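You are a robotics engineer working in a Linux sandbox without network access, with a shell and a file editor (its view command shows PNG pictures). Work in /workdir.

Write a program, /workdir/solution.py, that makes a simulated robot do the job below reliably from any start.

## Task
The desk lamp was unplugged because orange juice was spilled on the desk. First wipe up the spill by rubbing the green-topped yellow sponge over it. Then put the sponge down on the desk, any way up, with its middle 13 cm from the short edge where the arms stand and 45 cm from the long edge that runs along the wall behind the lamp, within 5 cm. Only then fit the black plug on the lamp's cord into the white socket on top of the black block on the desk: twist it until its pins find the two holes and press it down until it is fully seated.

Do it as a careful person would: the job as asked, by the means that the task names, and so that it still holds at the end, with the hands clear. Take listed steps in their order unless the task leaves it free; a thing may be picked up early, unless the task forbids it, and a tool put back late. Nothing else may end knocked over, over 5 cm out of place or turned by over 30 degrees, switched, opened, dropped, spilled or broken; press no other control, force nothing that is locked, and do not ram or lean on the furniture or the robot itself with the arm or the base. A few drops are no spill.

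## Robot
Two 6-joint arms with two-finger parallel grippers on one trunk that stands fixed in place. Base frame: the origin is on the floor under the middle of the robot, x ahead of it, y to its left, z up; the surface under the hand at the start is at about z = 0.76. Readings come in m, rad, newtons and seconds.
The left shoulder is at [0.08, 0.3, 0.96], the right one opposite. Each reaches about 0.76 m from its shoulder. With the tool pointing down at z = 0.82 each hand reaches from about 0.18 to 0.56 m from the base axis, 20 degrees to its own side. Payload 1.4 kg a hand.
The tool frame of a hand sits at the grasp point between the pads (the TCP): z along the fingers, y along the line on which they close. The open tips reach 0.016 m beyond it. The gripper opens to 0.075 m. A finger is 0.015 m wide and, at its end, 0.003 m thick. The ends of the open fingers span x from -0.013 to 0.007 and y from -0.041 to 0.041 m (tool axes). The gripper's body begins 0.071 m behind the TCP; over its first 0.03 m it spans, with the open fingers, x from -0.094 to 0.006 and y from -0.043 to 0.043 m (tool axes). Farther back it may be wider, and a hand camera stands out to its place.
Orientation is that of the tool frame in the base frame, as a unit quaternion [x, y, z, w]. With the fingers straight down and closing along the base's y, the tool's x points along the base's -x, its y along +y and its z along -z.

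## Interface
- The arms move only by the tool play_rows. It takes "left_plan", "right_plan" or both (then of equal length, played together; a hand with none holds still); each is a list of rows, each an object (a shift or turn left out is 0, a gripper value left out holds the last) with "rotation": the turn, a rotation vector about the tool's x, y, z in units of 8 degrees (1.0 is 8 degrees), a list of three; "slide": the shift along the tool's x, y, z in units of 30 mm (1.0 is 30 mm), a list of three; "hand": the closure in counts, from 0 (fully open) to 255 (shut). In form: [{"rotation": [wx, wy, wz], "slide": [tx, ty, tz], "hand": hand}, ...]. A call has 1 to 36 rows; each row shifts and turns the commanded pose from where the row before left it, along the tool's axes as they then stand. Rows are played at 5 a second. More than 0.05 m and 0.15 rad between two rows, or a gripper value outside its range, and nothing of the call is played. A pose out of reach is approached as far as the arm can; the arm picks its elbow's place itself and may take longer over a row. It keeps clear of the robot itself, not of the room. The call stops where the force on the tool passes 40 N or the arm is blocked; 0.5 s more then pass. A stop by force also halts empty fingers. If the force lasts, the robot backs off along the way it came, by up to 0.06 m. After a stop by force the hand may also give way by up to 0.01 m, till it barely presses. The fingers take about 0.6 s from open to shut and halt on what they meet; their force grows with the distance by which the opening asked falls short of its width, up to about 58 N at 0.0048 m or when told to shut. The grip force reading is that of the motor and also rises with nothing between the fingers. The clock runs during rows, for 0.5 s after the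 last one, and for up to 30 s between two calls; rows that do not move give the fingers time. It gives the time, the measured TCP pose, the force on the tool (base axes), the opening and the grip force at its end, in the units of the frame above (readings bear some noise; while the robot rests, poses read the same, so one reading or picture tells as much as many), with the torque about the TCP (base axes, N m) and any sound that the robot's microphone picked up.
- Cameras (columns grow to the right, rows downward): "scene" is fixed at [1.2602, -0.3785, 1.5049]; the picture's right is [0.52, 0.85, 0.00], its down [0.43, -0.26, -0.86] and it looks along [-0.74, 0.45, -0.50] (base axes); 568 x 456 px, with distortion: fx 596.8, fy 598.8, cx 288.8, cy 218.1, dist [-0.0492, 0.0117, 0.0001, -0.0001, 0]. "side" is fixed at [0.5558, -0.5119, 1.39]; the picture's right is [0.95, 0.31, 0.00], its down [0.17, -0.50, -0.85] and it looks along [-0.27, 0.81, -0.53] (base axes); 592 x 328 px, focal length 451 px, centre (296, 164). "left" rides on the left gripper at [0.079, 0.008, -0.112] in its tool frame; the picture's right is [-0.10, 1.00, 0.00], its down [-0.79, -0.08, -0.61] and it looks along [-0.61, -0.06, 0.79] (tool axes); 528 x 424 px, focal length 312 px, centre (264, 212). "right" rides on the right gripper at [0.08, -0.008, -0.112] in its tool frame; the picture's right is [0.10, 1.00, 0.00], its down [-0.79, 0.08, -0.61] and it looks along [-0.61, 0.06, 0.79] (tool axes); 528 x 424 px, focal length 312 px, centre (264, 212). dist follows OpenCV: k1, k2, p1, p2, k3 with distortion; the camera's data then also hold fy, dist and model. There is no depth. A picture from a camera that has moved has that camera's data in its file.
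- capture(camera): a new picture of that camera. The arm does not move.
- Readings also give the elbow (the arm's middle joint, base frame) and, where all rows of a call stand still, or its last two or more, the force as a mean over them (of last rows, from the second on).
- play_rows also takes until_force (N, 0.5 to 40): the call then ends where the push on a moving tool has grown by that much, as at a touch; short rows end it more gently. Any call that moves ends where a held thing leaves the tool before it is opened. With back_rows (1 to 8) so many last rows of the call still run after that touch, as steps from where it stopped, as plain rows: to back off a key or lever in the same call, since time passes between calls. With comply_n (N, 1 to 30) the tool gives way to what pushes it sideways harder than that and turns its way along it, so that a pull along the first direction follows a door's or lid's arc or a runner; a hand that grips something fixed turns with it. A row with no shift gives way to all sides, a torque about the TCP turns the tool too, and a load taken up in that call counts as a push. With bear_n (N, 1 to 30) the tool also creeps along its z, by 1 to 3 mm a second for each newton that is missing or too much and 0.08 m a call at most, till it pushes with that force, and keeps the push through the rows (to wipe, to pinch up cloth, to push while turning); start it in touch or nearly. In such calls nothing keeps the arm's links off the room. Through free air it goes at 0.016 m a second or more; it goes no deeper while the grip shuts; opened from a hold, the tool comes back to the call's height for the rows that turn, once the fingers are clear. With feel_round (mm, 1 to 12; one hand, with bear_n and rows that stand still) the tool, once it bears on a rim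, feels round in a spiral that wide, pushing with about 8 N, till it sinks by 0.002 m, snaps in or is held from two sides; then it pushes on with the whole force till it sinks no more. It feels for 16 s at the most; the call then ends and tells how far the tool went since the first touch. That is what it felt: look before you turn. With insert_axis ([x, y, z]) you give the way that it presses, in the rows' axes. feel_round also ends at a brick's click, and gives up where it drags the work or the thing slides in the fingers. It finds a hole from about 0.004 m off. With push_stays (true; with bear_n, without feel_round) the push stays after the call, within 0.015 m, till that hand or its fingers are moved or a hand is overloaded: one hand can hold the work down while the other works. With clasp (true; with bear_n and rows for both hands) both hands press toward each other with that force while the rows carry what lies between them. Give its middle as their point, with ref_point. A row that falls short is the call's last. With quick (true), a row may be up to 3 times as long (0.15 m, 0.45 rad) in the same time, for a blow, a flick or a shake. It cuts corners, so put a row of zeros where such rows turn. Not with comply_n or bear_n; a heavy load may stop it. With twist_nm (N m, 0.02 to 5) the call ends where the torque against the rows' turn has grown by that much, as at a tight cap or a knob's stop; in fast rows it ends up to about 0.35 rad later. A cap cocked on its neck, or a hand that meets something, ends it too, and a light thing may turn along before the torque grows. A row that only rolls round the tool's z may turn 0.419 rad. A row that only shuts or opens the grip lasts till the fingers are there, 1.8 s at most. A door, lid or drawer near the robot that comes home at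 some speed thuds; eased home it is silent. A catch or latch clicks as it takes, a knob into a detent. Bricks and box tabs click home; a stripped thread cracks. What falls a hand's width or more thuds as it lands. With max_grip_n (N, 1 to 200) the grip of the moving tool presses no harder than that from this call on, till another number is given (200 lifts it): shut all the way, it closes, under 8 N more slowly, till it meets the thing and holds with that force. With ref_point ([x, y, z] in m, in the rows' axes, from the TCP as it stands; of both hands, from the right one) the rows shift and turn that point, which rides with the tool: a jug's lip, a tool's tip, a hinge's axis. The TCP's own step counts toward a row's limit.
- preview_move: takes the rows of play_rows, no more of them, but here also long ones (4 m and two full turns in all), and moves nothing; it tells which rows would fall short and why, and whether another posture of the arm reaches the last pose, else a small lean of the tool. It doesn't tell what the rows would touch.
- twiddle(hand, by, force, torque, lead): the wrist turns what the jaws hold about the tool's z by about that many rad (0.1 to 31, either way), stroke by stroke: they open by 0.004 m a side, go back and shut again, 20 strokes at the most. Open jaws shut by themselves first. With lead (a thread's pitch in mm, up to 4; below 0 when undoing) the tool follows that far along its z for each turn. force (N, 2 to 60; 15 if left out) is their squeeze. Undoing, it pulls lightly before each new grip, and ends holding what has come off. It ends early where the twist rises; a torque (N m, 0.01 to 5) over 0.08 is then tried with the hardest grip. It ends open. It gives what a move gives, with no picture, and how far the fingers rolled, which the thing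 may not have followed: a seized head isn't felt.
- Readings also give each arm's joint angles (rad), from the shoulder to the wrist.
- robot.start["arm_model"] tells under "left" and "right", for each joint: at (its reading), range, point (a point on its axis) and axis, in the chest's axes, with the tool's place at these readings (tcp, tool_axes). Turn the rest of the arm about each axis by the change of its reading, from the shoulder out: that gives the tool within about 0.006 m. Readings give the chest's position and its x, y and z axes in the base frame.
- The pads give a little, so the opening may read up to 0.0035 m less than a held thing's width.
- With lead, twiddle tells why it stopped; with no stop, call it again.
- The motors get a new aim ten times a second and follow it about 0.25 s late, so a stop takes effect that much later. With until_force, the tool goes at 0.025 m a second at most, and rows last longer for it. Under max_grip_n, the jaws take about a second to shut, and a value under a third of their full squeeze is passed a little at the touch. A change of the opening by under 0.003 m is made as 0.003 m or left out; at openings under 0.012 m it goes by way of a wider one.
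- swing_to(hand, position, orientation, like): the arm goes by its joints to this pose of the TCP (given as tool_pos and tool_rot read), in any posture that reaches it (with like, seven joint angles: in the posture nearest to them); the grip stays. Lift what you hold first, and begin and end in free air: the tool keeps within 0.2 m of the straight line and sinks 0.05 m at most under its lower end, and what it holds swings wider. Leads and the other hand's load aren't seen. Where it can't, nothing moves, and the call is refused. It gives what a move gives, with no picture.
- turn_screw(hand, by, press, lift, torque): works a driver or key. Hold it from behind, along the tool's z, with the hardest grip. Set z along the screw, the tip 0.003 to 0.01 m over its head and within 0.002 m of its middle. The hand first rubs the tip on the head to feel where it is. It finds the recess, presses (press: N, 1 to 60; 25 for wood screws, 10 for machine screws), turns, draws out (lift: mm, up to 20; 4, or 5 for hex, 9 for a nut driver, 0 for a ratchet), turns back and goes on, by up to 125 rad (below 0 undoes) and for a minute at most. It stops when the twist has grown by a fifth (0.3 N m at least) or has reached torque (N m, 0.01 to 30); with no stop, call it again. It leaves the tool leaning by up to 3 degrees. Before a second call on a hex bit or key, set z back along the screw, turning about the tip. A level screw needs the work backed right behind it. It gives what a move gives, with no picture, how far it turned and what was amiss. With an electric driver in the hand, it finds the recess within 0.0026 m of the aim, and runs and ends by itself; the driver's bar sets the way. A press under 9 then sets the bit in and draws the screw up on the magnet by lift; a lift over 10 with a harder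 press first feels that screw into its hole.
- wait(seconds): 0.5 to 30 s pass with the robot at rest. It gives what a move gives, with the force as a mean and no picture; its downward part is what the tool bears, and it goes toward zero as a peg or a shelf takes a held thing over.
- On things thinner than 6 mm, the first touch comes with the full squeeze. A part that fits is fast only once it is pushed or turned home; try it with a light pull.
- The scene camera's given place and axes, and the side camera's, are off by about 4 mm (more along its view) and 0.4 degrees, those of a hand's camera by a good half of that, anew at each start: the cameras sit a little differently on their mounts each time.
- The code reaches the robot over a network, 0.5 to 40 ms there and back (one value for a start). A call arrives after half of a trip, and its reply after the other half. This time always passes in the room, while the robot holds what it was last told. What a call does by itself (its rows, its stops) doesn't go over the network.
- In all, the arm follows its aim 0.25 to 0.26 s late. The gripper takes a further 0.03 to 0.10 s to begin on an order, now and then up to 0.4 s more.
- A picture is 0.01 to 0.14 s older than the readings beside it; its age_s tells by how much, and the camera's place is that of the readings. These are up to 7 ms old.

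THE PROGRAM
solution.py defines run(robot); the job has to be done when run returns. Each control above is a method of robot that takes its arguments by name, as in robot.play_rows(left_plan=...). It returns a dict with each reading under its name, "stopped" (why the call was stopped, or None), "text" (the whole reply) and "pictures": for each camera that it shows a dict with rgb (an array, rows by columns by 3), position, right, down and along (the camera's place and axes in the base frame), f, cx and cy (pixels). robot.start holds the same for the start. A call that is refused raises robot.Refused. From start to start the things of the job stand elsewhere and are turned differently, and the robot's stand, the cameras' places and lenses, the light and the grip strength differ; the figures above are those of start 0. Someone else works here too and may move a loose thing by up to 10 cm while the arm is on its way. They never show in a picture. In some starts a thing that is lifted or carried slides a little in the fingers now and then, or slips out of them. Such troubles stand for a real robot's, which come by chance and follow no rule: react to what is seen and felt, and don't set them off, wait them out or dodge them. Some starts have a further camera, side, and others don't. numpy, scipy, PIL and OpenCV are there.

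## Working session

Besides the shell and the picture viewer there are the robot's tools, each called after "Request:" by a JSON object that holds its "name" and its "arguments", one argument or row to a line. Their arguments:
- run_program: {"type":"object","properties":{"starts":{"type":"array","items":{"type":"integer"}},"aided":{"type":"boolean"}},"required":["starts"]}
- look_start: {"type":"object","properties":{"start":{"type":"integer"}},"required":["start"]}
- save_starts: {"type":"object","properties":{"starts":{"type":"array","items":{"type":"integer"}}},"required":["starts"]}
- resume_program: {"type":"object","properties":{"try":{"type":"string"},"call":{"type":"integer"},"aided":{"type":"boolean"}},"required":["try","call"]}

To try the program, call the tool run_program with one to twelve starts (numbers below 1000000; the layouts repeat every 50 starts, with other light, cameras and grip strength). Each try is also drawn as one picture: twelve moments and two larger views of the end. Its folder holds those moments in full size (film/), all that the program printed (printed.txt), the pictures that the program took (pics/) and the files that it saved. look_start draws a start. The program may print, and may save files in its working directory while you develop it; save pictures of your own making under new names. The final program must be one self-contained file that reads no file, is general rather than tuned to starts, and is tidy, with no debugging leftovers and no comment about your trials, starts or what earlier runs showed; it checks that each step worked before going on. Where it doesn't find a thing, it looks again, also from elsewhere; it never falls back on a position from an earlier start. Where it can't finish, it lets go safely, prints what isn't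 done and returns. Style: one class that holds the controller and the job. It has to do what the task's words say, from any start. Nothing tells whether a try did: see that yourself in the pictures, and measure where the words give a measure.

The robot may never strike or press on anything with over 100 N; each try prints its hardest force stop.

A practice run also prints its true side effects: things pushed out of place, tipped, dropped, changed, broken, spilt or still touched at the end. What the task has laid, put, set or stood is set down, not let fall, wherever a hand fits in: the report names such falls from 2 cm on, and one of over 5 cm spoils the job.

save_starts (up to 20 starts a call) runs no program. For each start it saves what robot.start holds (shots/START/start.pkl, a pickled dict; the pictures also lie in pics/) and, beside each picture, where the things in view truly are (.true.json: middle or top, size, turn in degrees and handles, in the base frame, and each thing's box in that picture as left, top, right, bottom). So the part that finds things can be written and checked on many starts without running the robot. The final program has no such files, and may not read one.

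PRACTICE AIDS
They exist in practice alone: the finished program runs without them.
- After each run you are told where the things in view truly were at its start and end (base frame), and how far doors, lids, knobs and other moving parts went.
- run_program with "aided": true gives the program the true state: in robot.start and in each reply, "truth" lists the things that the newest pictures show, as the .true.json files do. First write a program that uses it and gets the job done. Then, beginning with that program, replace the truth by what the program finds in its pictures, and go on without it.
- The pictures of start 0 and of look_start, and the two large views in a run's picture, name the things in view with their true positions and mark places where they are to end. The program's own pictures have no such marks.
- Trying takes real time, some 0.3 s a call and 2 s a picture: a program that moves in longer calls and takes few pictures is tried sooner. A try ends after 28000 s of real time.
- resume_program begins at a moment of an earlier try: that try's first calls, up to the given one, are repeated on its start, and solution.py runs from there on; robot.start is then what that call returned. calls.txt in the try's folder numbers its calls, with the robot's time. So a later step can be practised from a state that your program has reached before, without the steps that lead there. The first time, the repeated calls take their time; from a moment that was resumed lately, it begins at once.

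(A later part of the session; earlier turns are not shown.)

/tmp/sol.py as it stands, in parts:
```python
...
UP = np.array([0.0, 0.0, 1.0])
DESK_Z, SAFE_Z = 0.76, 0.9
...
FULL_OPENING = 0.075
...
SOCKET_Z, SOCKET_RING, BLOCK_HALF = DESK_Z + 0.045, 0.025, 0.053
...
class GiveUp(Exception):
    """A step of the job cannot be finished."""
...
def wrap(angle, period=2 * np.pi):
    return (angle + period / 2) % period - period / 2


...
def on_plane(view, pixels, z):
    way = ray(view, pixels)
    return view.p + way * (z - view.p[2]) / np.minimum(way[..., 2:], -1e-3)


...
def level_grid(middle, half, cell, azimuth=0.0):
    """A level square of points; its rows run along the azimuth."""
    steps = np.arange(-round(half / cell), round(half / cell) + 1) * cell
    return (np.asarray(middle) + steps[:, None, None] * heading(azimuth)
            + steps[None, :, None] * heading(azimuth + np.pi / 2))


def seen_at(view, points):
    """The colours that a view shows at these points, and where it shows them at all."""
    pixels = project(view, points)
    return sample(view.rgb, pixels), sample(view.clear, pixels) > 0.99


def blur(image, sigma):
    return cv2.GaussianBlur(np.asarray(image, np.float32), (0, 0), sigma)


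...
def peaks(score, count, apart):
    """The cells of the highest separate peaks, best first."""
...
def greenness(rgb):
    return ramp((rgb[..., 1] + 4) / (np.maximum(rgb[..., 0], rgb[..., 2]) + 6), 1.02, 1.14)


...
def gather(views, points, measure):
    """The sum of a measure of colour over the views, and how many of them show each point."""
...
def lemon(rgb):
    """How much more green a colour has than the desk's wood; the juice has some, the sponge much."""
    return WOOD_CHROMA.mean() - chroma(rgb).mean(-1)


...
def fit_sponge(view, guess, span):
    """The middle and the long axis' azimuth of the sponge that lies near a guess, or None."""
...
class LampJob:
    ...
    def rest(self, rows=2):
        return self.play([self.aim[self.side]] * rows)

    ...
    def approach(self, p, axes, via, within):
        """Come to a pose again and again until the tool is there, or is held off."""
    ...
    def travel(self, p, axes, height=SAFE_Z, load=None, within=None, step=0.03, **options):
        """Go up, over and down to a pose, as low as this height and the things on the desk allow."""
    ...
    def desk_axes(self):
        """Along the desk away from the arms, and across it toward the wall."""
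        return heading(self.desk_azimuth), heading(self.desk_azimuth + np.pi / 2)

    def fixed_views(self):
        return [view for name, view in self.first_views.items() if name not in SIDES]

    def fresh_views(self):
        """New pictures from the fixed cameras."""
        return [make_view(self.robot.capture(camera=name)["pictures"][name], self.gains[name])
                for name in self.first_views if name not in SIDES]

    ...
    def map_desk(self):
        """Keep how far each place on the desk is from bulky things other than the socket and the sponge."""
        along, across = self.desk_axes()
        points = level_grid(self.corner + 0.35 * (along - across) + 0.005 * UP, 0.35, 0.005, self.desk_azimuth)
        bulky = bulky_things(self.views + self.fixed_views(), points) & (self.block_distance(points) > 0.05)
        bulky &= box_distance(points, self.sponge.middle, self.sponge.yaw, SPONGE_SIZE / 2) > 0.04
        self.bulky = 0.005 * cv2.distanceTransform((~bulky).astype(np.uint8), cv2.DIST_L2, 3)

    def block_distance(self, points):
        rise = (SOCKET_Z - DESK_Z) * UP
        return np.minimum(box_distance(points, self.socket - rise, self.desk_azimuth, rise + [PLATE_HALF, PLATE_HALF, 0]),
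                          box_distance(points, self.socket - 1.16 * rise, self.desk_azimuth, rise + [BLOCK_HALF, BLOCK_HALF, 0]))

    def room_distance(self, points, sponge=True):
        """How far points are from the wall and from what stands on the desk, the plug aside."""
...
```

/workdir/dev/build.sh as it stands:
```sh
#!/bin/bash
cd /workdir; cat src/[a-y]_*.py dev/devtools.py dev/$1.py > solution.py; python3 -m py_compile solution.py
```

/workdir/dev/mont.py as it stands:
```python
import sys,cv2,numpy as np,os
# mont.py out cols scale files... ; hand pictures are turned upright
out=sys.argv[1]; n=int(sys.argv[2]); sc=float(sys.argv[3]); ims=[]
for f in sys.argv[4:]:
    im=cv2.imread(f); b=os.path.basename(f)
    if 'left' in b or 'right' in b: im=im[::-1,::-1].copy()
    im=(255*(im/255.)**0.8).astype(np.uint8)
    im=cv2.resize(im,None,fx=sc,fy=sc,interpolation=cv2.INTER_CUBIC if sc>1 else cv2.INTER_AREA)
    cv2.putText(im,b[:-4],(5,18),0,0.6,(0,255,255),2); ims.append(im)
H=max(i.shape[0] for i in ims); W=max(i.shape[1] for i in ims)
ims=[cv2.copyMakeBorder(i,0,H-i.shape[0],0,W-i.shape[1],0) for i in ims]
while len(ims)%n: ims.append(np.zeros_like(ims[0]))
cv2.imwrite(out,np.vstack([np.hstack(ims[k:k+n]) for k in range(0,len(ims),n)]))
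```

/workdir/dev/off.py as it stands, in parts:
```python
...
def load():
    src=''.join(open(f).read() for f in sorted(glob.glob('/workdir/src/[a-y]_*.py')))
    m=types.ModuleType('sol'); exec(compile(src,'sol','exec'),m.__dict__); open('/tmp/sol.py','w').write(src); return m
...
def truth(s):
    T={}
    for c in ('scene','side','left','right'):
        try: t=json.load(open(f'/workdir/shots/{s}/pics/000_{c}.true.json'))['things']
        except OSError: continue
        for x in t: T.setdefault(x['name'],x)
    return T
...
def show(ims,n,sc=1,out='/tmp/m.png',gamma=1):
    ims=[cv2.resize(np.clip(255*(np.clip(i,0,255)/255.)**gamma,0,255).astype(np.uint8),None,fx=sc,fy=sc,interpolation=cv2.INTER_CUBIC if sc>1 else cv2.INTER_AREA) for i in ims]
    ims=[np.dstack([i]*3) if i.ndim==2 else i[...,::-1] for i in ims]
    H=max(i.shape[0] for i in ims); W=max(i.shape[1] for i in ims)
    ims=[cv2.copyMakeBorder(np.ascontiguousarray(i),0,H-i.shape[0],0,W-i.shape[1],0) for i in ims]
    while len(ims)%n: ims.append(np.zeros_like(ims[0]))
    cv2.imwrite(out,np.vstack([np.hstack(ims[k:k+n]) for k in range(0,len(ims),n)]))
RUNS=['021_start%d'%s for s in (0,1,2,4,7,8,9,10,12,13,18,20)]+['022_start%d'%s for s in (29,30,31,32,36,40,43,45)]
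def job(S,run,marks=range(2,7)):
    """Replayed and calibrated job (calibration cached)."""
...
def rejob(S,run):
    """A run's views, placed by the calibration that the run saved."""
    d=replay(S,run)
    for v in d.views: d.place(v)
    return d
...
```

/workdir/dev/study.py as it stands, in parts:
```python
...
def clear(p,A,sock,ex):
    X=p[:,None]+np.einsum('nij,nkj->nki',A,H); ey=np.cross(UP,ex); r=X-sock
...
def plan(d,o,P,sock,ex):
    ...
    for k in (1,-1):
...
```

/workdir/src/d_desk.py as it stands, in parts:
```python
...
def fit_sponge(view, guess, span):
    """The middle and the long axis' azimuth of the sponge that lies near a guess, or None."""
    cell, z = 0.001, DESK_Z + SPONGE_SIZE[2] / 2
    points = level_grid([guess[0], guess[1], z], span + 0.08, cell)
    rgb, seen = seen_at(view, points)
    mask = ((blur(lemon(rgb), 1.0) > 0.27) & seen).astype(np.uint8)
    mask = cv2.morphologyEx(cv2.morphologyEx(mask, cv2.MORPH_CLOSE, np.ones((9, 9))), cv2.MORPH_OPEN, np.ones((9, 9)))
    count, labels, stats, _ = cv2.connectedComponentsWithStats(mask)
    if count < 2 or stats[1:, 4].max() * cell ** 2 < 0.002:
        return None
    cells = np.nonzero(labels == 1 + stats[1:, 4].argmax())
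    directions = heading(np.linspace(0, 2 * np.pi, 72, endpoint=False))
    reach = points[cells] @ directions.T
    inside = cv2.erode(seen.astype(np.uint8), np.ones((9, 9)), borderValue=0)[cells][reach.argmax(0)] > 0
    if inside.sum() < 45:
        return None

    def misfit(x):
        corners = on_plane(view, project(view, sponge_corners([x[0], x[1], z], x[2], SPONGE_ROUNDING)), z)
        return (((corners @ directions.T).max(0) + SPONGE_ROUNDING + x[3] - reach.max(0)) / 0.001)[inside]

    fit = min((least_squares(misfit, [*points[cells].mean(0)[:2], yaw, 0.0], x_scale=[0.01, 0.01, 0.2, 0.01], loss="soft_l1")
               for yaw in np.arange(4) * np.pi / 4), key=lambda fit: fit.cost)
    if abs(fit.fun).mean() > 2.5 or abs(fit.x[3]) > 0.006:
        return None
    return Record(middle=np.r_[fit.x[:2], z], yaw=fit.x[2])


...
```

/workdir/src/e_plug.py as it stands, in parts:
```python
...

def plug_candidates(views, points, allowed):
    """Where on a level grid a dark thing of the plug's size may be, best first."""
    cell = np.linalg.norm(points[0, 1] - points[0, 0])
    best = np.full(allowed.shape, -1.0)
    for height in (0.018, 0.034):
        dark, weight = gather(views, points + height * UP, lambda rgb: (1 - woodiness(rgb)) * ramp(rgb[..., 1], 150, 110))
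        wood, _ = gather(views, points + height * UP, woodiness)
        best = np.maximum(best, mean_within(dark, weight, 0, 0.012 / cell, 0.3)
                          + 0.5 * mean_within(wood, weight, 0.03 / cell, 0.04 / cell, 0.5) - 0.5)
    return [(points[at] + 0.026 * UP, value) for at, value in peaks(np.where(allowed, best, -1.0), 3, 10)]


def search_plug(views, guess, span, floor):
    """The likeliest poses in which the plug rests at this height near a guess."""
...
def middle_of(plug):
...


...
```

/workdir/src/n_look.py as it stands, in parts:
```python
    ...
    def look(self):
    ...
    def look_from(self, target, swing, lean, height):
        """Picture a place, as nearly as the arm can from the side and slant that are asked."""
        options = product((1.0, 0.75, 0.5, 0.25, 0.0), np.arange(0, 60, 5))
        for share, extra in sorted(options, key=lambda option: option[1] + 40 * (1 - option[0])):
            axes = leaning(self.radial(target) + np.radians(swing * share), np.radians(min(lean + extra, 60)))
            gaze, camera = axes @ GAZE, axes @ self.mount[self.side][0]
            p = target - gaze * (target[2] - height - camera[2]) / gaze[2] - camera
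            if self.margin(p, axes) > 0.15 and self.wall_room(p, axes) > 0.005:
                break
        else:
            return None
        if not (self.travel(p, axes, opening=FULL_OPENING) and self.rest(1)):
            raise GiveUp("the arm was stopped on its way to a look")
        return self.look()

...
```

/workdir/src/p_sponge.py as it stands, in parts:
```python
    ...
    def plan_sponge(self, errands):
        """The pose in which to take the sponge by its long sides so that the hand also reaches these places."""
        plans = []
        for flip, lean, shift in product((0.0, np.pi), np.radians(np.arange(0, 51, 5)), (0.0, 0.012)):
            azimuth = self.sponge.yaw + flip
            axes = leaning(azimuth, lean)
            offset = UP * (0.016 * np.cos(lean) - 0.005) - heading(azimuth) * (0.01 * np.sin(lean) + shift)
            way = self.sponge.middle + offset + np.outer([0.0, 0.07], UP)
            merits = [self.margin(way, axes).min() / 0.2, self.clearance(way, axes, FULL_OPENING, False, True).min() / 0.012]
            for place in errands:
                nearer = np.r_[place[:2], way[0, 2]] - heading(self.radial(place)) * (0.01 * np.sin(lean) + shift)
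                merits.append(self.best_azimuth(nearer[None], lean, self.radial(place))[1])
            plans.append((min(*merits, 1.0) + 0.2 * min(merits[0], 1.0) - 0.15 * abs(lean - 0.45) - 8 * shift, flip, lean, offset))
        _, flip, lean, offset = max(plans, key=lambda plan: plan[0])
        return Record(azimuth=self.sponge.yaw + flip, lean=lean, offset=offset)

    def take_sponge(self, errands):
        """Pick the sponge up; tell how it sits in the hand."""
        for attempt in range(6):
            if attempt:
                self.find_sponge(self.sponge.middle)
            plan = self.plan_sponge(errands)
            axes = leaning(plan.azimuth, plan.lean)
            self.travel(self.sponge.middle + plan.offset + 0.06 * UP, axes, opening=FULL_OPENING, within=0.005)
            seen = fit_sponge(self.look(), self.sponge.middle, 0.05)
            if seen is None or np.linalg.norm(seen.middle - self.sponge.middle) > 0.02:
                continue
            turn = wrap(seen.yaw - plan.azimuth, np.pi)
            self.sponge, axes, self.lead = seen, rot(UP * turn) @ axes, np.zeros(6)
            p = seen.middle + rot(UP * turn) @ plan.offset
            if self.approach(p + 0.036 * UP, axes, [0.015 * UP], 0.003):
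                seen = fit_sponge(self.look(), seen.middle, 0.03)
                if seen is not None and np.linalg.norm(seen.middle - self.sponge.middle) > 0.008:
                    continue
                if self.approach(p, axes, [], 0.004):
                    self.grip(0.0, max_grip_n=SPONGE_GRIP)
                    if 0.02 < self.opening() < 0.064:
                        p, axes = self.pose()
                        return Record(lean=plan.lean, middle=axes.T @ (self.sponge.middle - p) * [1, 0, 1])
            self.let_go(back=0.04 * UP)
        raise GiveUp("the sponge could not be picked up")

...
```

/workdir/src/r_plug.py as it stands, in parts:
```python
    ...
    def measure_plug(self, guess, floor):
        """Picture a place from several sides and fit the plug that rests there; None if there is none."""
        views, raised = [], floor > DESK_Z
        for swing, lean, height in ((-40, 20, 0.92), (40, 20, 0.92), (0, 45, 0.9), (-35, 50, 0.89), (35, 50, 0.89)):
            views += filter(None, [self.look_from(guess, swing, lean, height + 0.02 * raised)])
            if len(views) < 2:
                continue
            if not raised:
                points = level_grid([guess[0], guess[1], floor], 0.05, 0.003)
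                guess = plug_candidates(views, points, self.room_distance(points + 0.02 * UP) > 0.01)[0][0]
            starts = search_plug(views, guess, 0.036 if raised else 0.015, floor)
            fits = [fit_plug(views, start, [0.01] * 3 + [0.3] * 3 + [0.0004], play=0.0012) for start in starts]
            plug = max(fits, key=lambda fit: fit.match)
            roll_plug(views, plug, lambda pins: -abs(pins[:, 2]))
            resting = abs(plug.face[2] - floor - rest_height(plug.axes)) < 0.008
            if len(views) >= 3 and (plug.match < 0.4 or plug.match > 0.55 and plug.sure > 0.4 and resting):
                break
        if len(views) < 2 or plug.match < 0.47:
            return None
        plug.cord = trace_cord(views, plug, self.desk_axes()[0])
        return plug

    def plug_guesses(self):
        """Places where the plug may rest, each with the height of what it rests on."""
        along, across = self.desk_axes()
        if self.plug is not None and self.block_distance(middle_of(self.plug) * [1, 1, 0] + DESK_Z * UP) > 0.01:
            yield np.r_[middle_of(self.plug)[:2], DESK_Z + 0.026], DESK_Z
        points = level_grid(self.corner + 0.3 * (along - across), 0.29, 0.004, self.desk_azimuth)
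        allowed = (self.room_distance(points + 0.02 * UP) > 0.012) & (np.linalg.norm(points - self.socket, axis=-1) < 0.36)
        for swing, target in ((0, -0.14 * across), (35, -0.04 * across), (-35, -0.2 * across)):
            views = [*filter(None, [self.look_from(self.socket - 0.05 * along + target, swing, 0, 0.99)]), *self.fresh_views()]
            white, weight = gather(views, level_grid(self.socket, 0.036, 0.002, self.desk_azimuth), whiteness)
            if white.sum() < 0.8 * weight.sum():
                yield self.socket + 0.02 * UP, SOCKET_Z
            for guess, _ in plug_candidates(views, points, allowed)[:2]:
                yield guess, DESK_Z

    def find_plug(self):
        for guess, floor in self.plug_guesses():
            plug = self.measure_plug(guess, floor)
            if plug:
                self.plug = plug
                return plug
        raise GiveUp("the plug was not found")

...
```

View /tmp/m.png

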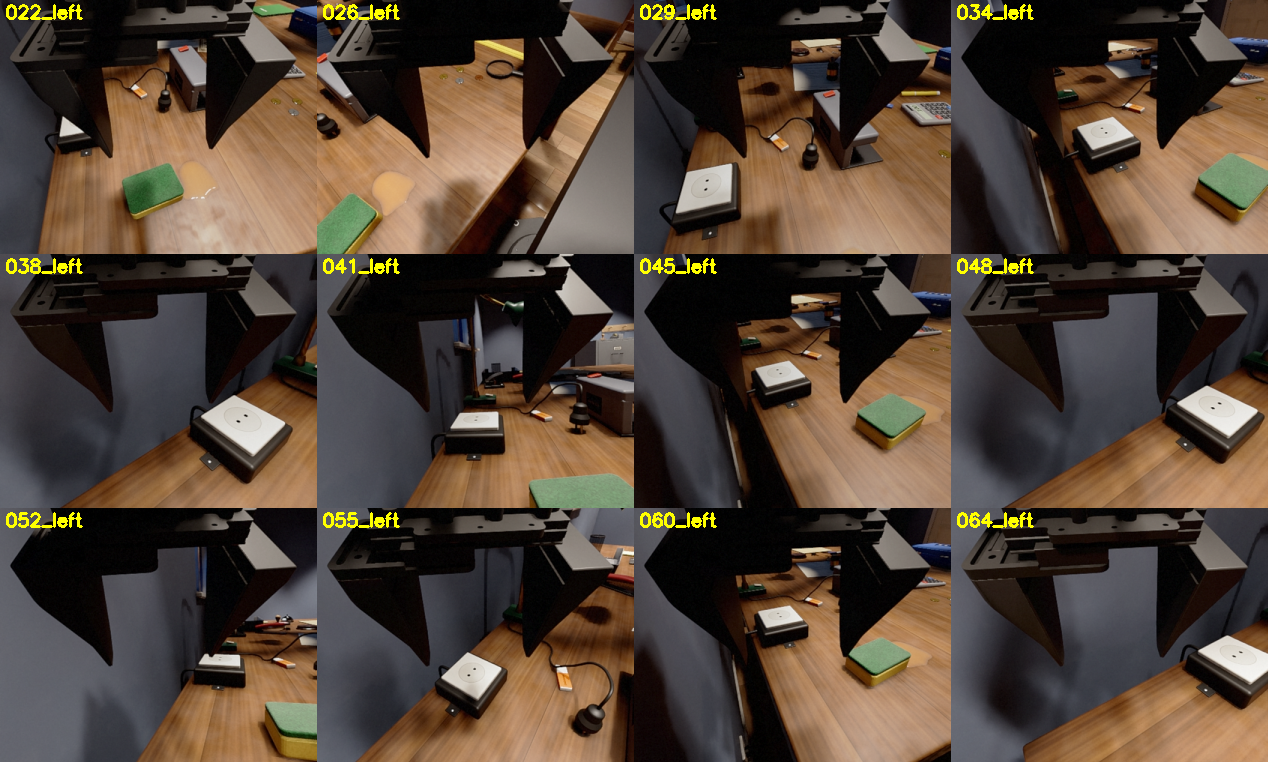

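```bash
cd /workdir && cat > /tmp/t31.py <<'EOF'
import sys; sys.path.insert(0,'/workdir/dev')
from off import *
import time
S=load(); np.set_printoptions(precision=3,suppress=True)
def prep(run):
    if run[:3] in('021','022'):
        d=job(S,run); T=d.T
        ex,ey=d.desk_axes(); d.corner=np.r_[d.socket[:2],0.76]-0.33*ex+0.07*ey
        d.sponge=S.Record(middle=np.array(T['sponge']['centre']),yaw=0.0)
        for v in d.views:
            f=S.fit_sponge(v,d.sponge.middle,0.03)
            if f: d.sponge=f; break
        d.views=[v for v in d.views if v.tool[0][2]>0.89]
        d.map_desk()
    else:
        d=rejob(S,run); d.views=d.views[:8]; T={}
        for v in d.views:
            for k,t in v.truth.items(): T.setdefault(k,t)
    T={**truth(int(run.split('start')[1])%50),**T}
    return d,np.array(T['lamp plug']['centre'])
if __name__=='__main__':
  for run in RUNS+['032_start0','032_start2','032_start30']:
    d,P=prep(run); along,across=d.desk_axes()
    tgt=d.socket-0.05*along-0.14*across
    hv=max(d.views,key=lambda v:S.seen_at(v,S.level_grid(tgt*[1,1,0]+0.78*S.UP,0.12,0.02))[1].mean()+0.5*(v.tool[0][2]>0.97))
    views=[hv]+d.fixed_views(); t0=time.process_time()
    C=d.plug_spots(views)
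    print(run,'room %.3f'%d.room_distance(P*[1,1,0]+0.78*S.UP),'seen',S.seen_at(hv,P)[1],' '.join('%s%.2f'%('*' if np.linalg.norm((c-P)[:2])<0.025 else '',v) for c,v in C),'%.1fs'%(time.process_time()-t0))
EOF
python3 - <<'EOF'
def sub(f,a,b,n=1):
    s=open(f).read(); assert s.count(a)>=1,(f,a); open(f,'w').write(s.replace(a,b,n))
s=open('/workdir/src/r_plug.py').read()
i=s.index('    def plug_guesses'); j=s.index('    def find_plug')
s=s[:i]+'''    def over_desk(self, view):
        """The part of a view that has the desk behind it, and not the socket."""
        along, across = self.desk_axes()
        pixels = np.moveaxis(np.indices(view.clear.shape)[::-1], 0, -1)[::4, ::4] + 1.5
        points = on_plane(view, pixels, DESK_Z) - self.corner
        keep = (points @ along > 0.003) & (points @ across < -0.003)
        for z in (DESK_Z, SOCKET_Z - 0.01):
            keep &= self.block_distance(on_plane(view, pixels, z)) > 0.002
        return Record(**{**vars(view), "clear": view.clear * cv2.resize(keep.astype(np.float32), view.clear.shape[::-1])})

    def plug_spots(self, views):
        """Places on the desk where the views show something like the plug, best first."""
        along, across = self.desk_axes()
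        points = level_grid(self.corner + 0.3 * (along - across), 0.29, 0.004, self.desk_azimuth)
        allowed = (self.room_distance(points + 0.02 * UP) > 0.004) & (np.linalg.norm(points - self.socket, axis=-1) < 0.36)
        spots = plug_candidates([self.over_desk(view) for view in views], points, allowed, 5)
        spots = [(spot, value + 0.15 * search_plug(views[:1], spot, 0.015, DESK_Z)[0].score) for spot, value in spots]
        return sorted(spots, key=lambda spot: -spot[1])

    def plug_guesses(self):
        """Places where the plug may rest, each with the height of what it rests on."""
        along, across = self.desk_axes()
        if self.plug is not None and self.block_distance(middle_of(self.plug) * [1, 1, 0] + DESK_Z * UP) > 0.01:
            yield np.r_[middle_of(self.plug)[:2], DESK_Z + 0.026], DESK_Z
        for swing, target in ((0, -0.14 * across), (35, -0.04 * across), (-35, -0.2 * across)):
            views = [*filter(None, [self.look_from(self.socket - 0.05 * along + target, swing, 0, 0.99)]), *self.fresh_views()]
            white, weight = gather(views, level_grid(self.socket, 0.036, 0.002, self.desk_azimuth), whiteness)
            if white.sum() < 0.8 * weight.sum() and self.plug is not None:
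                yield self.socket + 0.02 * UP, SOCKET_Z
            for guess, _ in self.plug_spots(views)[:2]:
                yield guess, DESK_Z

'''+s[j:]
s=s.replace('''guess = plug_candidates(views, points, self.room_distance(points + 0.02 * UP) > 0.01)[0][0]''','''guess = plug_candidates([*map(self.over_desk, views)], points, self.room_distance(points + 0.02 * UP) > 0.004, 1)[0][0]''')
open('/workdir/src/r_plug.py','w').write(s)
sub('/workdir/src/e_plug.py','def plug_candidates(views, points, allowed):','def plug_candidates(views, points, allowed, count):')
sub('/workdir/src/e_plug.py','peaks(np.where(allowed, best, -1.0), 3, 10)','peaks(np.where(allowed, best, -1.0), count, 10)')
sub('/workdir/src/n_look.py','''        if not (self.travel(p, axes, opening=FULL_OPENING) and self.rest(1)):
            raise GiveUp("the arm was stopped on its way to a look")
        return self.look()''','''        self.travel(p, axes, opening=FULL_OPENING)
        self.rest(1)
        return self.look()''')
EOF
python3 /tmp/t31.py
```

```text
021_start0 room 0.047 seen True *1.21 0.69 0.59 0.59 0.55 0.5s
021_start1 room 0.073 seen True *1.44 0.92 0.91 0.89 0.81 0.5s
021_start2 room 0.051 seen True *1.38 0.99 0.92 0.87 0.67 0.5s
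021_start4 room 0.071 seen True *1.34 0.93 0.71 0.69 0.62 0.5s
021_start7 room 0.087 seen True *1.45 1.02 0.82 0.71 0.63 0.5s
021_start8 room 0.090 seen True *1.33 1.09 0.90 0.68 0.68 0.5s
021_start9 room 0.054 seen False *0.88 0.70 0.64 0.54 0.48 0.5s
021_start10 room 0.098 seen True *1.18 0.88 0.77 0.62 0.60 0.5s
021_start12 room 0.101 seen True *1.37 1.00 0.80 0.72 0.52 0.5s
021_start13 room 0.038 seen True *1.33 0.77 0.71 0.69 0.67 0.5s
021_start18 room 0.087 seen True *1.29 0.84 0.71 0.64 0.63 0.5s
021_start20 room 0.038 seen True *1.20 0.92 0.71 0.67 0.63 0.5s
022_start29 room 0.028 seen True *1.20 0.92 0.81 0.68 0.68 0.5s
022_start30 room 0.071 seen True *1.35 0.82 0.69 0.69 0.50 0.5s
022_start31 room 0.050 seen True *1.21 0.93 0.93 0.71 0.65 0.5s
022_start32 room 0.039 seen True *1.16 0.70 0.70 0.65 0.64 0.5s
022_start36 room 0.066 seen True *1.19 0.99 0.79 0.74 0.67 0.5s
022_start40 room 0.064 seen True *1.25 0.76 0.75 0.71 0.69 0.5s
022_start43 room 0.066 seen True *1.21 0.85 0.64 0.63 0.63 0.5s
022_start45 room 0.037 seen False *0.97 0.96 0.94 0.90 0.79 0.5s
032_start0 room 0.048 seen True *1.23 0.82 0.79 0.60 0.58 0.5s
032_start2 room 0.052 seen True *1.45 0.76 0.72 0.72 0.66 0.5s
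032_start30 room 0.071 seen True *1.35 0.90 0.78 0.73 0.52 0.5s
```

```bash
cd /workdir && python3 - <<'EOF'
def sub(f,a,b,n=1):
    s=open(f).read(); assert s.count(a)>=1,(f,a); open(f,'w').write(s.replace(a,b,n))
f='/workdir/src/p_sponge.py'
sub(f,'''            way = self.sponge.middle + offset + np.outer([0.0, 0.07], UP)
''','''            way = self.sponge.middle + offset + np.outer([0.0, 1.0], 0.02 * UP - 0.05 * axes[:, 2])
''')
sub(f,'''            self.travel(self.sponge.middle + plan.offset + 0.06 * UP, axes, opening=FULL_OPENING, within=0.005)
''','''            self.travel(self.sponge.middle + plan.offset + 0.02 * UP - 0.05 * axes[:, 2], axes, opening=FULL_OPENING, within=0.005)
''')
sub(f,'''            if self.approach(p + 0.036 * UP, axes, [0.015 * UP], 0.003):
''','''            if self.approach(p + 0.018 * UP - 0.022 * axes[:, 2], axes, [0.005 * UP - 0.01 * axes[:, 2]], 0.003):
''')
sub('/workdir/src/d_desk.py','if inside.sum() < 45:','if inside.sum() < 34:')
EOF
bash dev/build.sh full
```

```text
(no output)
```

Request:
{"name": "run_program", "arguments": {
  "starts": [0,2,30],
  "aided": true
}}

```text
start 0: the program ran to its end; ended at 101 s after 77 calls; force stops 0; side effects: sponge was laid on the spill, not wiped over it; picture: runs/033_start0/film.png
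truly, at the start (base frame, m): sponge middle [0.393, 0.258, 0.776]; desk middle [1.185, -0.18, 0.38], turned 0.0 degrees; lamp plug middle [0.614, 0.177, 0.789], turned 6.0 degrees; desk socket middle [0.58, 0.38, 0.794], turned 0.0 degrees; coin middle [0.48, -0.185, 0.761], turned 150.0 degrees; magnifying glass middle [0.4, -0.26, 0.769], turned 12.0 degrees; coin middle [0.515, -0.14, 0.761], turned 50.0 degrees; coin middle [0.565, -0.125, 0.761], turned 100.0 degrees; coin middle [0.55, -0.18, 0.761], turned 0.0 degrees
truly, at the end (base frame, m): sponge middle [0.393, 0.258, 0.776]; desk middle [1.185, -0.18, 0.38], turned 0.0 degrees; lamp plug middle [0.614, 0.177, 0.789], turned 6.0 degrees; desk socket middle [0.58, 0.38, 0.794], turned 0.0 degrees; magnifying glass middle [0.4, -0.26, 0.769], turned 12.0 degrees; ruler middle [0.5, -0.355, 0.761], turned 1.0 degrees; coin middle [0.48, -0.185, 0.761], turned 150.0 degrees; coin middle [0.515, -0.14, 0.761], turned 50.0 degrees; coin middle [0.55, -0.18, 0.761], turned 0.0 degrees; coin middle [0.565, -0.125, 0.761], turned 100.0 degrees
truly, parts that move: note checker switch turns from -12 (shut) to 12 (open) degrees: -12 at the start, -12 to -12 on the way, -12 at the end; desk lamp switch turns from -12 (shut) to 12 (open) degrees: 12 at the start, 12 to 12 on the way, 12 at the end
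Not done: wipe up the spill and put the sponge away; fit the plug (the sponge could not be picked up).

start 2: the program ran to its end; ended at 95 s after 80 calls; force stops 0; side effects: sponge was laid on the spill, not wiped over it; picture: runs/033_start2/film.png
truly, at the start (base frame, m): sponge middle [0.364, 0.262, 0.776]; desk middle [1.185, -0.18, 0.38], turned 0.0 degrees; lamp plug middle [0.484, 0.3, 0.789], turned -107.0 degrees; desk socket middle [0.58, 0.38, 0.794], turned 0.0 degrees; coin middle [0.48, -0.185, 0.761], turned 150.0 degrees; coin middle [0.515, -0.14, 0.761], turned 50.0 degrees; magnifying glass middle [0.4, -0.26, 0.769], turned 12.0 degrees; coin middle [0.565, -0.125, 0.761], turned 100.0 degrees; coin middle [0.55, -0.18, 0.761], turned 0.0 degrees; lamp cord middle [0.649, 0.336, 0.787]
truly, at the end (base frame, m): sponge middle [0.364, 0.262, 0.776]; desk middle [1.185, -0.18, 0.38], turned 0.0 degrees; lamp plug middle [0.484, 0.3, 0.789], turned -107.0 degrees; desk socket middle [0.58, 0.38, 0.794], turned 0.0 degrees; magnifying glass middle [0.4, -0.26, 0.769], turned 12.0 degrees; ruler middle [0.5, -0.355, 0.761], turned 1.0 degrees; coin middle [0.48, -0.185, 0.761], turned 150.0 degrees; coin middle [0.515, -0.14, 0.761], turned 50.0 degrees; coin middle [0.55, -0.18, 0.761], turned 0.0 degrees; coin middle [0.565, -0.125, 0.761], turned 100.0 degrees; lamp cord middle [0.649, 0.336, 0.787]
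truly, parts that move: note checker switch turns from -12 (shut) to 12 (open) degrees: -12 at the start, -12 to -12 on the way, -12 at the end; desk lamp switch turns from -12 (shut) to 12 (open) degrees: 12 at the start, 12 to 12 on the way, 12 at the end
Not done: wipe up the spill and put the sponge away; fit the plug (the sponge could not be picked up).

start 30: the program ran to its end; ended at 101 s after 84 calls; force stops 0; side effects: sponge was laid on the spill, not wiped over it; picture: runs/033_start30/film.png
truly, at the start (base frame, m): sponge middle [0.539, 0.254, 0.776]; desk middle [1.335, -0.18, 0.38], turned 0.0 degrees; lamp plug middle [0.703, 0.261, 0.789], turned -94.0 degrees; desk socket middle [0.73, 0.38, 0.794], turned 0.0 degrees; magnifying glass middle [0.55, -0.26, 0.769], turned 12.0 degrees
truly, at the end (base frame, m): sponge middle [0.539, 0.254, 0.776]; desk middle [1.335, -0.18, 0.38], turned 0.0 degrees; lamp plug middle [0.703, 0.261, 0.789], turned -94.0 degrees; desk socket middle [0.73, 0.38, 0.794], turned 0.0 degrees; magnifying glass middle [0.55, -0.26, 0.769], turned 12.0 degrees; coin middle [0.63, -0.185, 0.761], turned 150.0 degrees; ruler middle [0.65, -0.355, 0.761], turned 1.0 degrees
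truly, parts that move: note checker switch turns from -12 (shut) to 12 (open) degrees: -12 at the start, -12 to -12 on the way, -12 at the end; desk lamp switch turns from -12 (shut) to 12 (open) degrees: 12 at the start, 12 to 12 on the way, 12 at the end
Not done: wipe up the spill and put the sponge away; fit the plug (the sponge could not be picked up).
```

```bash
cd /workdir && for r in runs/033_*; do echo "== $r"; cat $r/printed.txt | tail -8; cat $r/trace.txt | cut -c1-190; done
```

```text
== runs/033_start0
Not done: wipe up the spill and put the sponge away; fit the plug (the sponge could not be picked up).
 19 sponge [391.4 257.7 775.5] 99 ([0.393, 0.258, 0.776], None, None)
 39 plug [616.6 177.6 778.1] tilt 3 pins 6 match 0.68 sure 0.57 n4 ([0.614, 0.177, 0.789], 6.0, 4)
 47 juice 22.3 cm2 [404.0 168.6 760.0]
 53 sponge [391.3 258.7 775.5] 99 ([0.393, 0.258, 0.776], None, None)
 58 sponge [390.8 259.1 775.5] 99 ([0.393, 0.258, 0.776], None, None)
 63 sponge [391.2 258.7 775.5] 99 ([0.393, 0.258, 0.776], None, None)
 69 sponge [391.2 258.5 775.5] 99 ([0.393, 0.258, 0.776], None, None)
 74 sponge [391.1 258.8 775.5] 99 ([0.393, 0.258, 0.776], None, None)
== runs/033_start2
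Not done: wipe up the spill and put the sponge away; fit the plug (the sponge could not be picked up).
 19 sponge [358.7 265.6 775.5] -37 ([0.364, 0.262, 0.776], None, None)
 42 plug [481.4 303.5 776.8] tilt 2 pins 74 match 0.79 sure 0.44 n5 ([0.484, 0.3, 0.789], -107.0, 1)
 50 juice 31.5 cm2 [395.3 171.8 760.0]
 55 sponge [357.9 265.7 775.5] 144 ([0.364, 0.262, 0.776], None, None)
 60 sponge [358.1 266.6 775.5] 143 ([0.364, 0.262, 0.776], None, None)
 66 sponge [358.0 265.6 775.5] -36 ([0.364, 0.262, 0.776], None, None)
 71 sponge [358.5 266.0 775.5] -36 ([0.364, 0.262, 0.776], None, None)
 77 sponge [358.0 266.0 775.5] 144 ([0.364, 0.262, 0.776], None, None)
== runs/033_start30
Not done: wipe up the spill and put the sponge away; fit the plug (the sponge could not be picked up).
 19 sponge [532.0 257.1 775.5] 123 ([0.539, 0.254, 0.776], None, None)
 42 plug [699.9 265.6 776.9] tilt 1 pins 87 match 0.82 sure 0.56 n5 ([0.703, 0.261, 0.789], -94.0, 1)
 50 juice 27.1 cm2 [547.9 172.9 760.0]
 56 sponge [532.3 258.2 775.5] 123 ([0.539, 0.254, 0.776], None, None)
 62 sponge [532.0 258.4 775.5] 123 ([0.539, 0.254, 0.776], None, None)
 68 sponge [532.1 258.3 775.5] 123 ([0.539, 0.254, 0.776], None, None)
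 74 sponge [532.5 258.2 775.5] 123 ([0.539, 0.254, 0.776], None, None)
 80 sponge [532.7 257.8 775.5] 122 ([0.539, 0.254, 0.776], None, None)
```

```bash
cd /workdir && cat > /tmp/t32.py <<'EOF'
import sys; sys.path.insert(0,'/workdir/dev')
from off import *
S=load(); np.set_printoptions(precision=3,suppress=True)
ims=[]
for run in ('033_start0','033_start2','033_start30'):
    d=rejob(S,run); v=d.views[-1]; g=d.sponge.middle
    print(run,S.fit_sponge(v,g,0.05),g,v.tool[0],np.degrees(np.arccos(-v.tool[1][2,2])))
    pts=S.level_grid(g,0.13,0.001); rgb,seen=S.seen_at(v,pts)
    ims+=[v.rgb[::-2,::-2],(rgb*(0.4+0.6*seen[...,None]))[::-1,::-1],np.clip(S.blur(S.lemon(rgb),1)*255/0.54,0,255)[::-1,::-1],((S.blur(S.lemon(rgb),1)>0.27)&seen)[::-1,::-1]*255.]
show(ims,4)
EOF
python3 /tmp/t32.py
```

```text
033_start0 None [0.391 0.259 0.775] [0.389 0.284 0.854] 24.545447033617528
033_start2 None [0.358 0.266 0.775] [0.338 0.282 0.855] 25.177139957994655
033_start30 None [0.533 0.258 0.775] [0.519 0.278 0.85 ] 24.75761972527668
```

View /tmp/m.png

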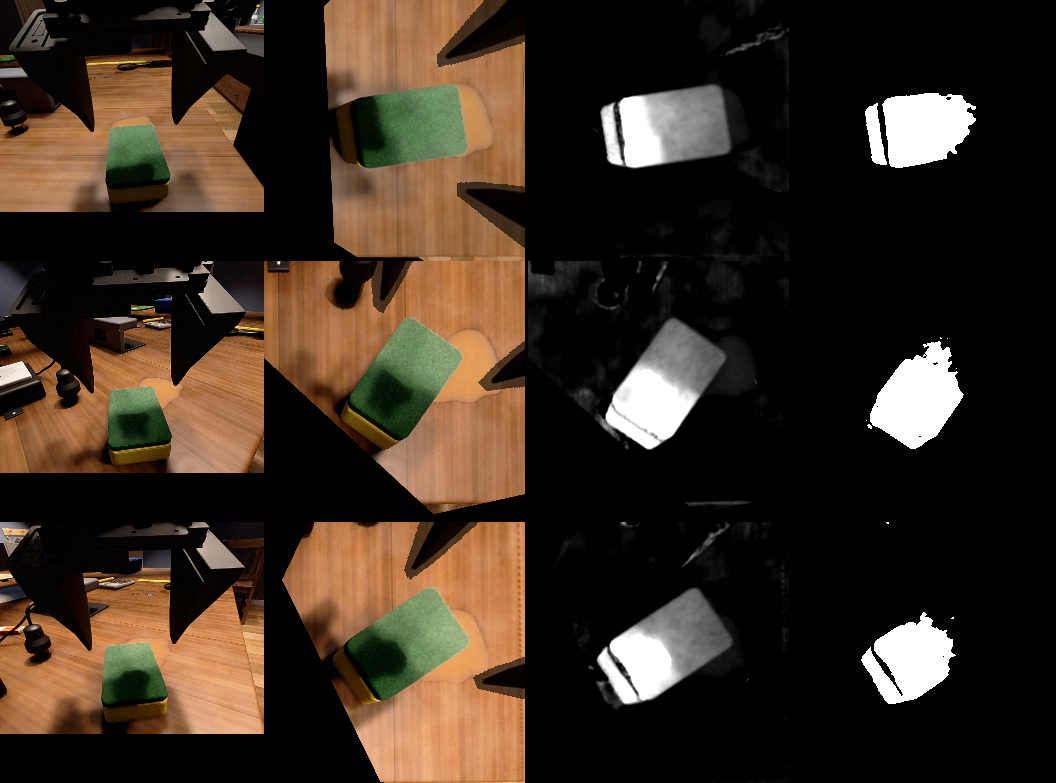

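```bash
cd /workdir && python3 - <<'EOF'
def sub(f,a,b,n=1):
    s=open(f).read(); assert s.count(a)>=1,(f,a); open(f,'w').write(s.replace(a,b,n))
sub('/workdir/src/d_desk.py','''    mask = ((blur(lemon(rgb), 1.0) > 0.27) & seen).astype(np.uint8)''','''    mask = (((blur(lemon(rgb), 1.0) > 0.27) | (blur(greenness(rgb), 1.0) > 0.3)) & seen).astype(np.uint8)''')
EOF
cat > /tmp/t33.py <<'EOF'
import sys; sys.path.insert(0,'/workdir/dev')
from off import *
S=load(); np.set_printoptions(precision=1,suppress=True)
for run in ('032_start2','032_start30','033_start0','033_start2','033_start30'):
    d=rejob(S,run); g=d.sponge.middle
    print(run,[ (f and str(np.r_[(f.middle-g)[:2]*1000,np.degrees(S.wrap(f.yaw-d.sponge.yaw,np.pi))])) for f in [S.fit_sponge(v,g,0.05) for v in d.views[-4:]]])
for run in RUNS:
    d=job(S,run); g=np.array(d.T['sponge']['centre'])
    fs=[S.fit_sponge(v,g,0.1) for v in d.views if S.seen_at(v,g)[1]]
    print(run,len(fs),sum(f is not None for f in fs),'max err %.1f'%max([np.linalg.norm((f.middle-g)[:2])*1000 for f in fs if f]+[0]),end=' | ')
EOF
python3 /tmp/t33.py; bash dev/build.sh full
```

```text
032_start2 ['[ 0.9 -0.3 -0.1]', '[ 1.3 -2.6  1.8]', '[ 1.  -0.5 -0.1]', '[ 1.8 -2.3  1.9]']
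032_start30 ['[ 0.4 -0.  -0.3]', '[0.6 0.9 0.8]', '[ 0.9 -0.2 -0.1]', '[0.9 0.9 0.6]']
033_start0 ['[ 1.  -0.4  0.2]', '[ 2.6 -1.9 -0.2]', '[ 0.7 -0.1 -0.3]', '[ 2.3 -1.7 -0.2]']
033_start2 ['[ 1.1 -0.5  0.2]', '[ 0.3 -2.   1.7]', '[ 0.8 -0.7 -0.1]', '[ 1.7 -1.6  1.9]']
033_start30 ['[0.5 0.2 0.3]', '[0.2 1.  1.1]', '[ 0.9 -0.2  0.2]', '[0.9 0.4 1.1]']
021_start0 3 3 max err 1.6 | 021_start1 3 3 max err 8.0 | 021_start2 6 5 max err 7.4 | 021_start4 4 4 max err 2.1 | 021_start7 4 4 max err 5.8 | 021_start8 6 6 max err 5.2 | 021_start9 7 7 max err 9.3 | 021_start10 4 4 max err 4.4 | 021_start12 3 3 max err 3.4 | 021_start13 3 3 max err 7.0 | 021_start18 4 4 max err 17.0 | 021_start20 5 5 max err 7.8 | 022_start29 3 3 max err 11.3 | 022_start30 4 4 max err 9.2 | 022_start31 8 6 max err 5.7 | 022_start32 3 3 max err 10.1 | 022_start36 5 4 max err 7.5 | 022_start40 3 2 max err 5.3 | 022_start43 6 6 max err 4.7 | 022_start45 5 5 max err 17.2 | 
```

Request:
{"name": "run_program", "arguments": {
  "starts": [0,30],
  "aided": true
}}

```text
start 0: the program ran to its end; ended at 276 s after 224 calls; force stops 0; side effects: none; picture: runs/034_start0/film.png
truly, at the start (base frame, m): sponge middle [0.393, 0.258, 0.776]; desk middle [1.185, -0.18, 0.38], turned 0.0 degrees; lamp plug middle [0.614, 0.177, 0.789], turned 6.0 degrees; desk socket middle [0.58, 0.38, 0.794], turned 0.0 degrees; coin middle [0.48, -0.185, 0.761], turned 150.0 degrees; magnifying glass middle [0.4, -0.26, 0.769], turned 12.0 degrees; coin middle [0.515, -0.14, 0.761], turned 50.0 degrees; coin middle [0.565, -0.125, 0.761], turned 100.0 degrees; coin middle [0.55, -0.18, 0.761], turned 0.0 degrees
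truly, at the end (base frame, m): sponge middle [0.38, 0.003, 0.776]; desk middle [1.185, -0.18, 0.38], turned 0.0 degrees; lamp plug middle [0.622, 0.167, 0.781], turned 22.0 degrees; desk socket middle [0.58, 0.38, 0.794], turned 0.0 degrees; magnifying glass middle [0.4, -0.26, 0.769], turned 12.0 degrees; ruler middle [0.5, -0.355, 0.761], turned 1.0 degrees; coin middle [0.48, -0.185, 0.761], turned 150.0 degrees; coin middle [0.515, -0.14, 0.761], turned 50.0 degrees; coin middle [0.55, -0.18, 0.761], turned 0.0 degrees; coin middle [0.565, -0.125, 0.761], turned 100.0 degrees
truly, parts that move: note checker switch turns from -12 (shut) to 12 (open) degrees: -12 at the start, -12 to -12 on the way, -12 at the end; desk lamp switch turns from -12 (shut) to 12 (open) degrees: 12 at the start, 12 to 12 on the way, 12 at the end
Not done: fit the plug (the plug was not found).

start 30: the program ran to its end; ended at 176 s after 131 calls; force stops 0; side effects: none; picture: runs/034_start30/film.png
truly, at the start (base frame, m): sponge middle [0.539, 0.254, 0.776]; desk middle [1.335, -0.18, 0.38], turned 0.0 degrees; lamp plug middle [0.703, 0.261, 0.789], turned -94.0 degrees; desk socket middle [0.73, 0.38, 0.794], turned 0.0 degrees; magnifying glass middle [0.55, -0.26, 0.769], turned 12.0 degrees
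truly, at the end (base frame, m): sponge middle [0.534, 0.001, 0.776]; desk middle [1.335, -0.18, 0.38], turned 0.0 degrees; lamp plug middle [0.73, 0.38, 0.816], turned 0.0 degrees; desk socket middle [0.73, 0.38, 0.794], turned 0.0 degrees; magnifying glass middle [0.55, -0.26, 0.769], turned 12.0 degrees; coin middle [0.63, -0.185, 0.761], turned 150.0 degrees; ruler middle [0.65, -0.355, 0.761], turned 1.0 degrees
truly, parts that move: note checker switch turns from -12 (shut) to 12 (open) degrees: -12 at the start, -12 to -12 on the way, -12 at the end; desk lamp switch turns from -12 (shut) to 12 (open) degrees: 12 at the start, 12 to 12 on the way, 12 at the end
The job is done.
```

```bash
cd /workdir && for r in runs/034_*; do echo "== $r"; cat $r/printed.txt | tail -8; cat $r/trace.txt | cut -c1-190; done
```

```text
== runs/034_start0
Not done: fit the plug (the plug was not found).
 19 sponge [392.2 258.0 775.5] 99 ([0.393, 0.258, 0.776], None, None)
 39 plug [617.3 177.6 778.0] tilt 3 pins 4 match 0.69 sure 0.56 n4 ([0.614, 0.177, 0.789], 6.0, 4)
 47 juice 22.2 cm2 [404.1 168.7 760.0]
 55 took sponge p [392.7 260.5 784.4] az -81 lean 25 F [-4.4, -1.1, 2.2] w 0.0397 ([0.393, 0.257, 0.777], None, None)
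 61 wiped True p [395.5 158.1 779.4] az -18 lean 23 F [-1.8, 5.0, 5.6] w 0.0371 ([0.399, 0.163, 0.776], None, None)
 63 put goal [381.8  -3.8 775.5] p [378.8   1.6 788.5] az -43 lean 25 F [-0.7, 0.9, 2.8] w 0.0371 ([0.381, 0.002, 0.777], None, None)
 70 sponge [381.8  -0.4 775.5] 137 ([0.38, 0.003, 0.776], None, None)
 78 juice 0.0 cm2 
 87 plug [617.4 177.6 778.0] tilt 3 pins 4 match 0.77 sure 0.48 n3 ([0.614, 0.177, 0.789], 6.0, 4)
 87 take True 50 merit 1.00
 98 took p [611.5 177.3 815.2] az -6 lean 49 F [-4.3, 0.6, 1.4] w 0.0246 ([0.614, 0.177, 0.789], 6.0, 4)
100   !  ['left hand out of reach, approached as far as the arm can: ro']
100 LOST p [525.1 247.6 893.0] az -6 lean 3 F [-10.6, 0.6, -1.8] w 0.0246 ([0.51, 0.249, 0.872], 12.0, 47)
100 shift 0.95 [617.4 177.6 779.0] tilt 3
109 laid p [585.0 180.0 894.1] az -6 lean 47 F [-1.6, 0.8, -2.4] w 0.0415 ([0.622, 0.167, 0.781], 22.0, 51)
118 plug [621.9 173.5 772.6] tilt 50 pins 24 match 0.57 sure 0.83 n3 ([0.622, 0.167, 0.781], 22.0, 51)
118 shift 0.90 [497.1 241.7 773.7] tilt 50
118 take False 90 merit 0.85
120   !  ['left hand out of reach, approached as far as the arm can: ro']
125 MISSED p [598.5 221.9 919.3] az -65 lean 40 F [-0.9, -0.5, -1.2] w 0.0516 ([0.622, 0.167, 0.781], 22.0, 51)
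134 plug [619.9 172.6 774.5] tilt 50 pins 25 match 0.58 sure 0.69 n3 ([0.622, 0.167, 0.781], 22.0, 51)
134 shift 0.90 [496.5 241.5 773.9] tilt 50
134 take False 90 merit 0.89
136   !  ['left hand out of reach, approached as far as the arm can: ro']
146 MISSED p [606.9 208.3 901.9] az -65 lean 40 F [-7.3, -0.4, 0.5] w 0.0516 ([0.622, 0.167, 0.781], 22.0, 51)
== runs/034_start30
The job is done.
 19 sponge [533.1 256.8 775.5] 123 ([0.539, 0.254, 0.776], None, None)
 39 plug [699.6 265.2 777.4] tilt 1 pins 84 match 0.82 sure 0.46 n4 ([0.703, 0.261, 0.789], -94.0, 1)
 47 juice 27.4 cm2 [547.9 172.5 760.0]
 55 took sponge p [529.7 259.8 783.1] az -56 lean 25 F [-1.2, 0.7, 2.1] w 0.0413 ([0.538, 0.253, 0.776], None, None)
 61 wiped True p [539.9 159.8 778.0] az -12 lean 22 F [-5.9, 5.7, 6.9] w 0.0375 ([0.55, 0.161, 0.776], None, None)
 63 put goal [529.5  -0.6 775.5] p [524.5   3.7 786.5] az -32 lean 25 F [0.3, -0.2, 2.0] w 0.0375 ([0.534, 0.001, 0.777], None, None)
 70 sponge [528.0   2.3 775.5] 148 ([0.534, 0.001, 0.776], None, None)
 78 juice 0.0 cm2 
 87 plug [699.1 265.3 777.7] tilt 2 pins 83 match 0.79 sure 0.45 n3 ([0.703, 0.261, 0.789], -94.0, 1)
 87 take True 60 merit 1.00
101 took p [692.8 269.0 812.4] az -56 lean 61 F [-2.8, -0.2, 0.5] w 0.0248 ([0.702, 0.261, 0.79], -93.0, 0)
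105 inspect [ 0.3 -0.3 -1.5] [-0.3 -0.2  3.9] 0.79
111 sight off [ 0.5 -1.9 13.6] slip 0 track 1 p [722.9 382.2 870.6] az 37 lean 60 F [-0.3, 0.6, 1.0] w 0.0248 ([0.732, 0.379, 0.848], -1.0, 1)
120 sight off [ -1.5  -1.0 -14.2] slip 0 track 1 p [721.5 380.0 842.6] az 38 lean 59 F [7.0, 0.6, 1.6] w 0.0246 ([0.73, 0.38, 0.82], 0.0, 1)
121   press 15 [3.4, -0.1, 14.8]
122   press 20 [-1.8, 1.8, 18.8]
123   ! stopped in row 4 (left hand): the arm was blocked; the commanded pose  ['heard: snap']
123   press 26 [-23.6, -0.9, 7.5]
133 gap 0.4 match 0.64 p [638.0 380.1 865.7] az -3 lean 57 F [-0.2, -1.0, 2.3] w 0.0748 ([0.73, 0.38, 0.816], 0.0, 1)
```

```bash
cd /workdir && cat > /tmp/t30.py <<'EOF'
import sys; sys.path.insert(0,'/workdir/dev')
from off import *
S=load(); np.set_printoptions(precision=3,suppress=True)
start,log,cal=pickle.load(open(f'/workdir/runs/{sys.argv[1]}/log.pkl','rb'))
n=0
for i,(name,k,r) in enumerate(log):
    n+=name!='note'
    if name=='play_rows' and ('out of reach' in r['text'] or r['stopped']):
        side='left' if 'left_plan' in k else 'right'
        print(i+1,'call',n,len(k[side+'_plan']),'rows',[l[:260] for l in r['text'].split('\n') if 'reach' in l or 'stopped' in l],r[side+'_tool_pos'],r[side+'_joint angles'])
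EOF
python3 /tmp/t30.py 034_start0; cd runs/034_start0/pics; python3 /workdir/dev/mont.py /tmp/m.png 4 0.6 $(ls *left.png | tail -36 | head -16)
```

```text
100 call 98 16 rows ['left hand out of reach, approached as far as the arm can: row 13 (row 13: joint 4 at its end (1 is at the shoulder); short by 0.004 m and 0.052 rad)'] [0.5237, 0.2479, 0.8924] [0.113, 1.11, 0.0, 0.473, 1.524, 1.576, -0.005]
120 call 117 12 rows ["left hand out of reach, approached as far as the arm can: row 9 (row 9: the arm can't take that pose from this posture; short by 0.005 m and 0.035 rad)"] [0.6092, 0.1969, 0.9062] [0.059, 1.127, 0.0, 0.452, 1.23, 0.934, -0.949]
136 call 132 12 rows ["left hand out of reach, approached as far as the arm can: row 9 (row 9: the arm can't take that pose from this posture; short by 0.004 m and 0.017 rad)"] [0.6084, 0.1962, 0.8986] [0.063, 1.141, 0.0, 0.452, 1.223, 0.942, -0.916]
```

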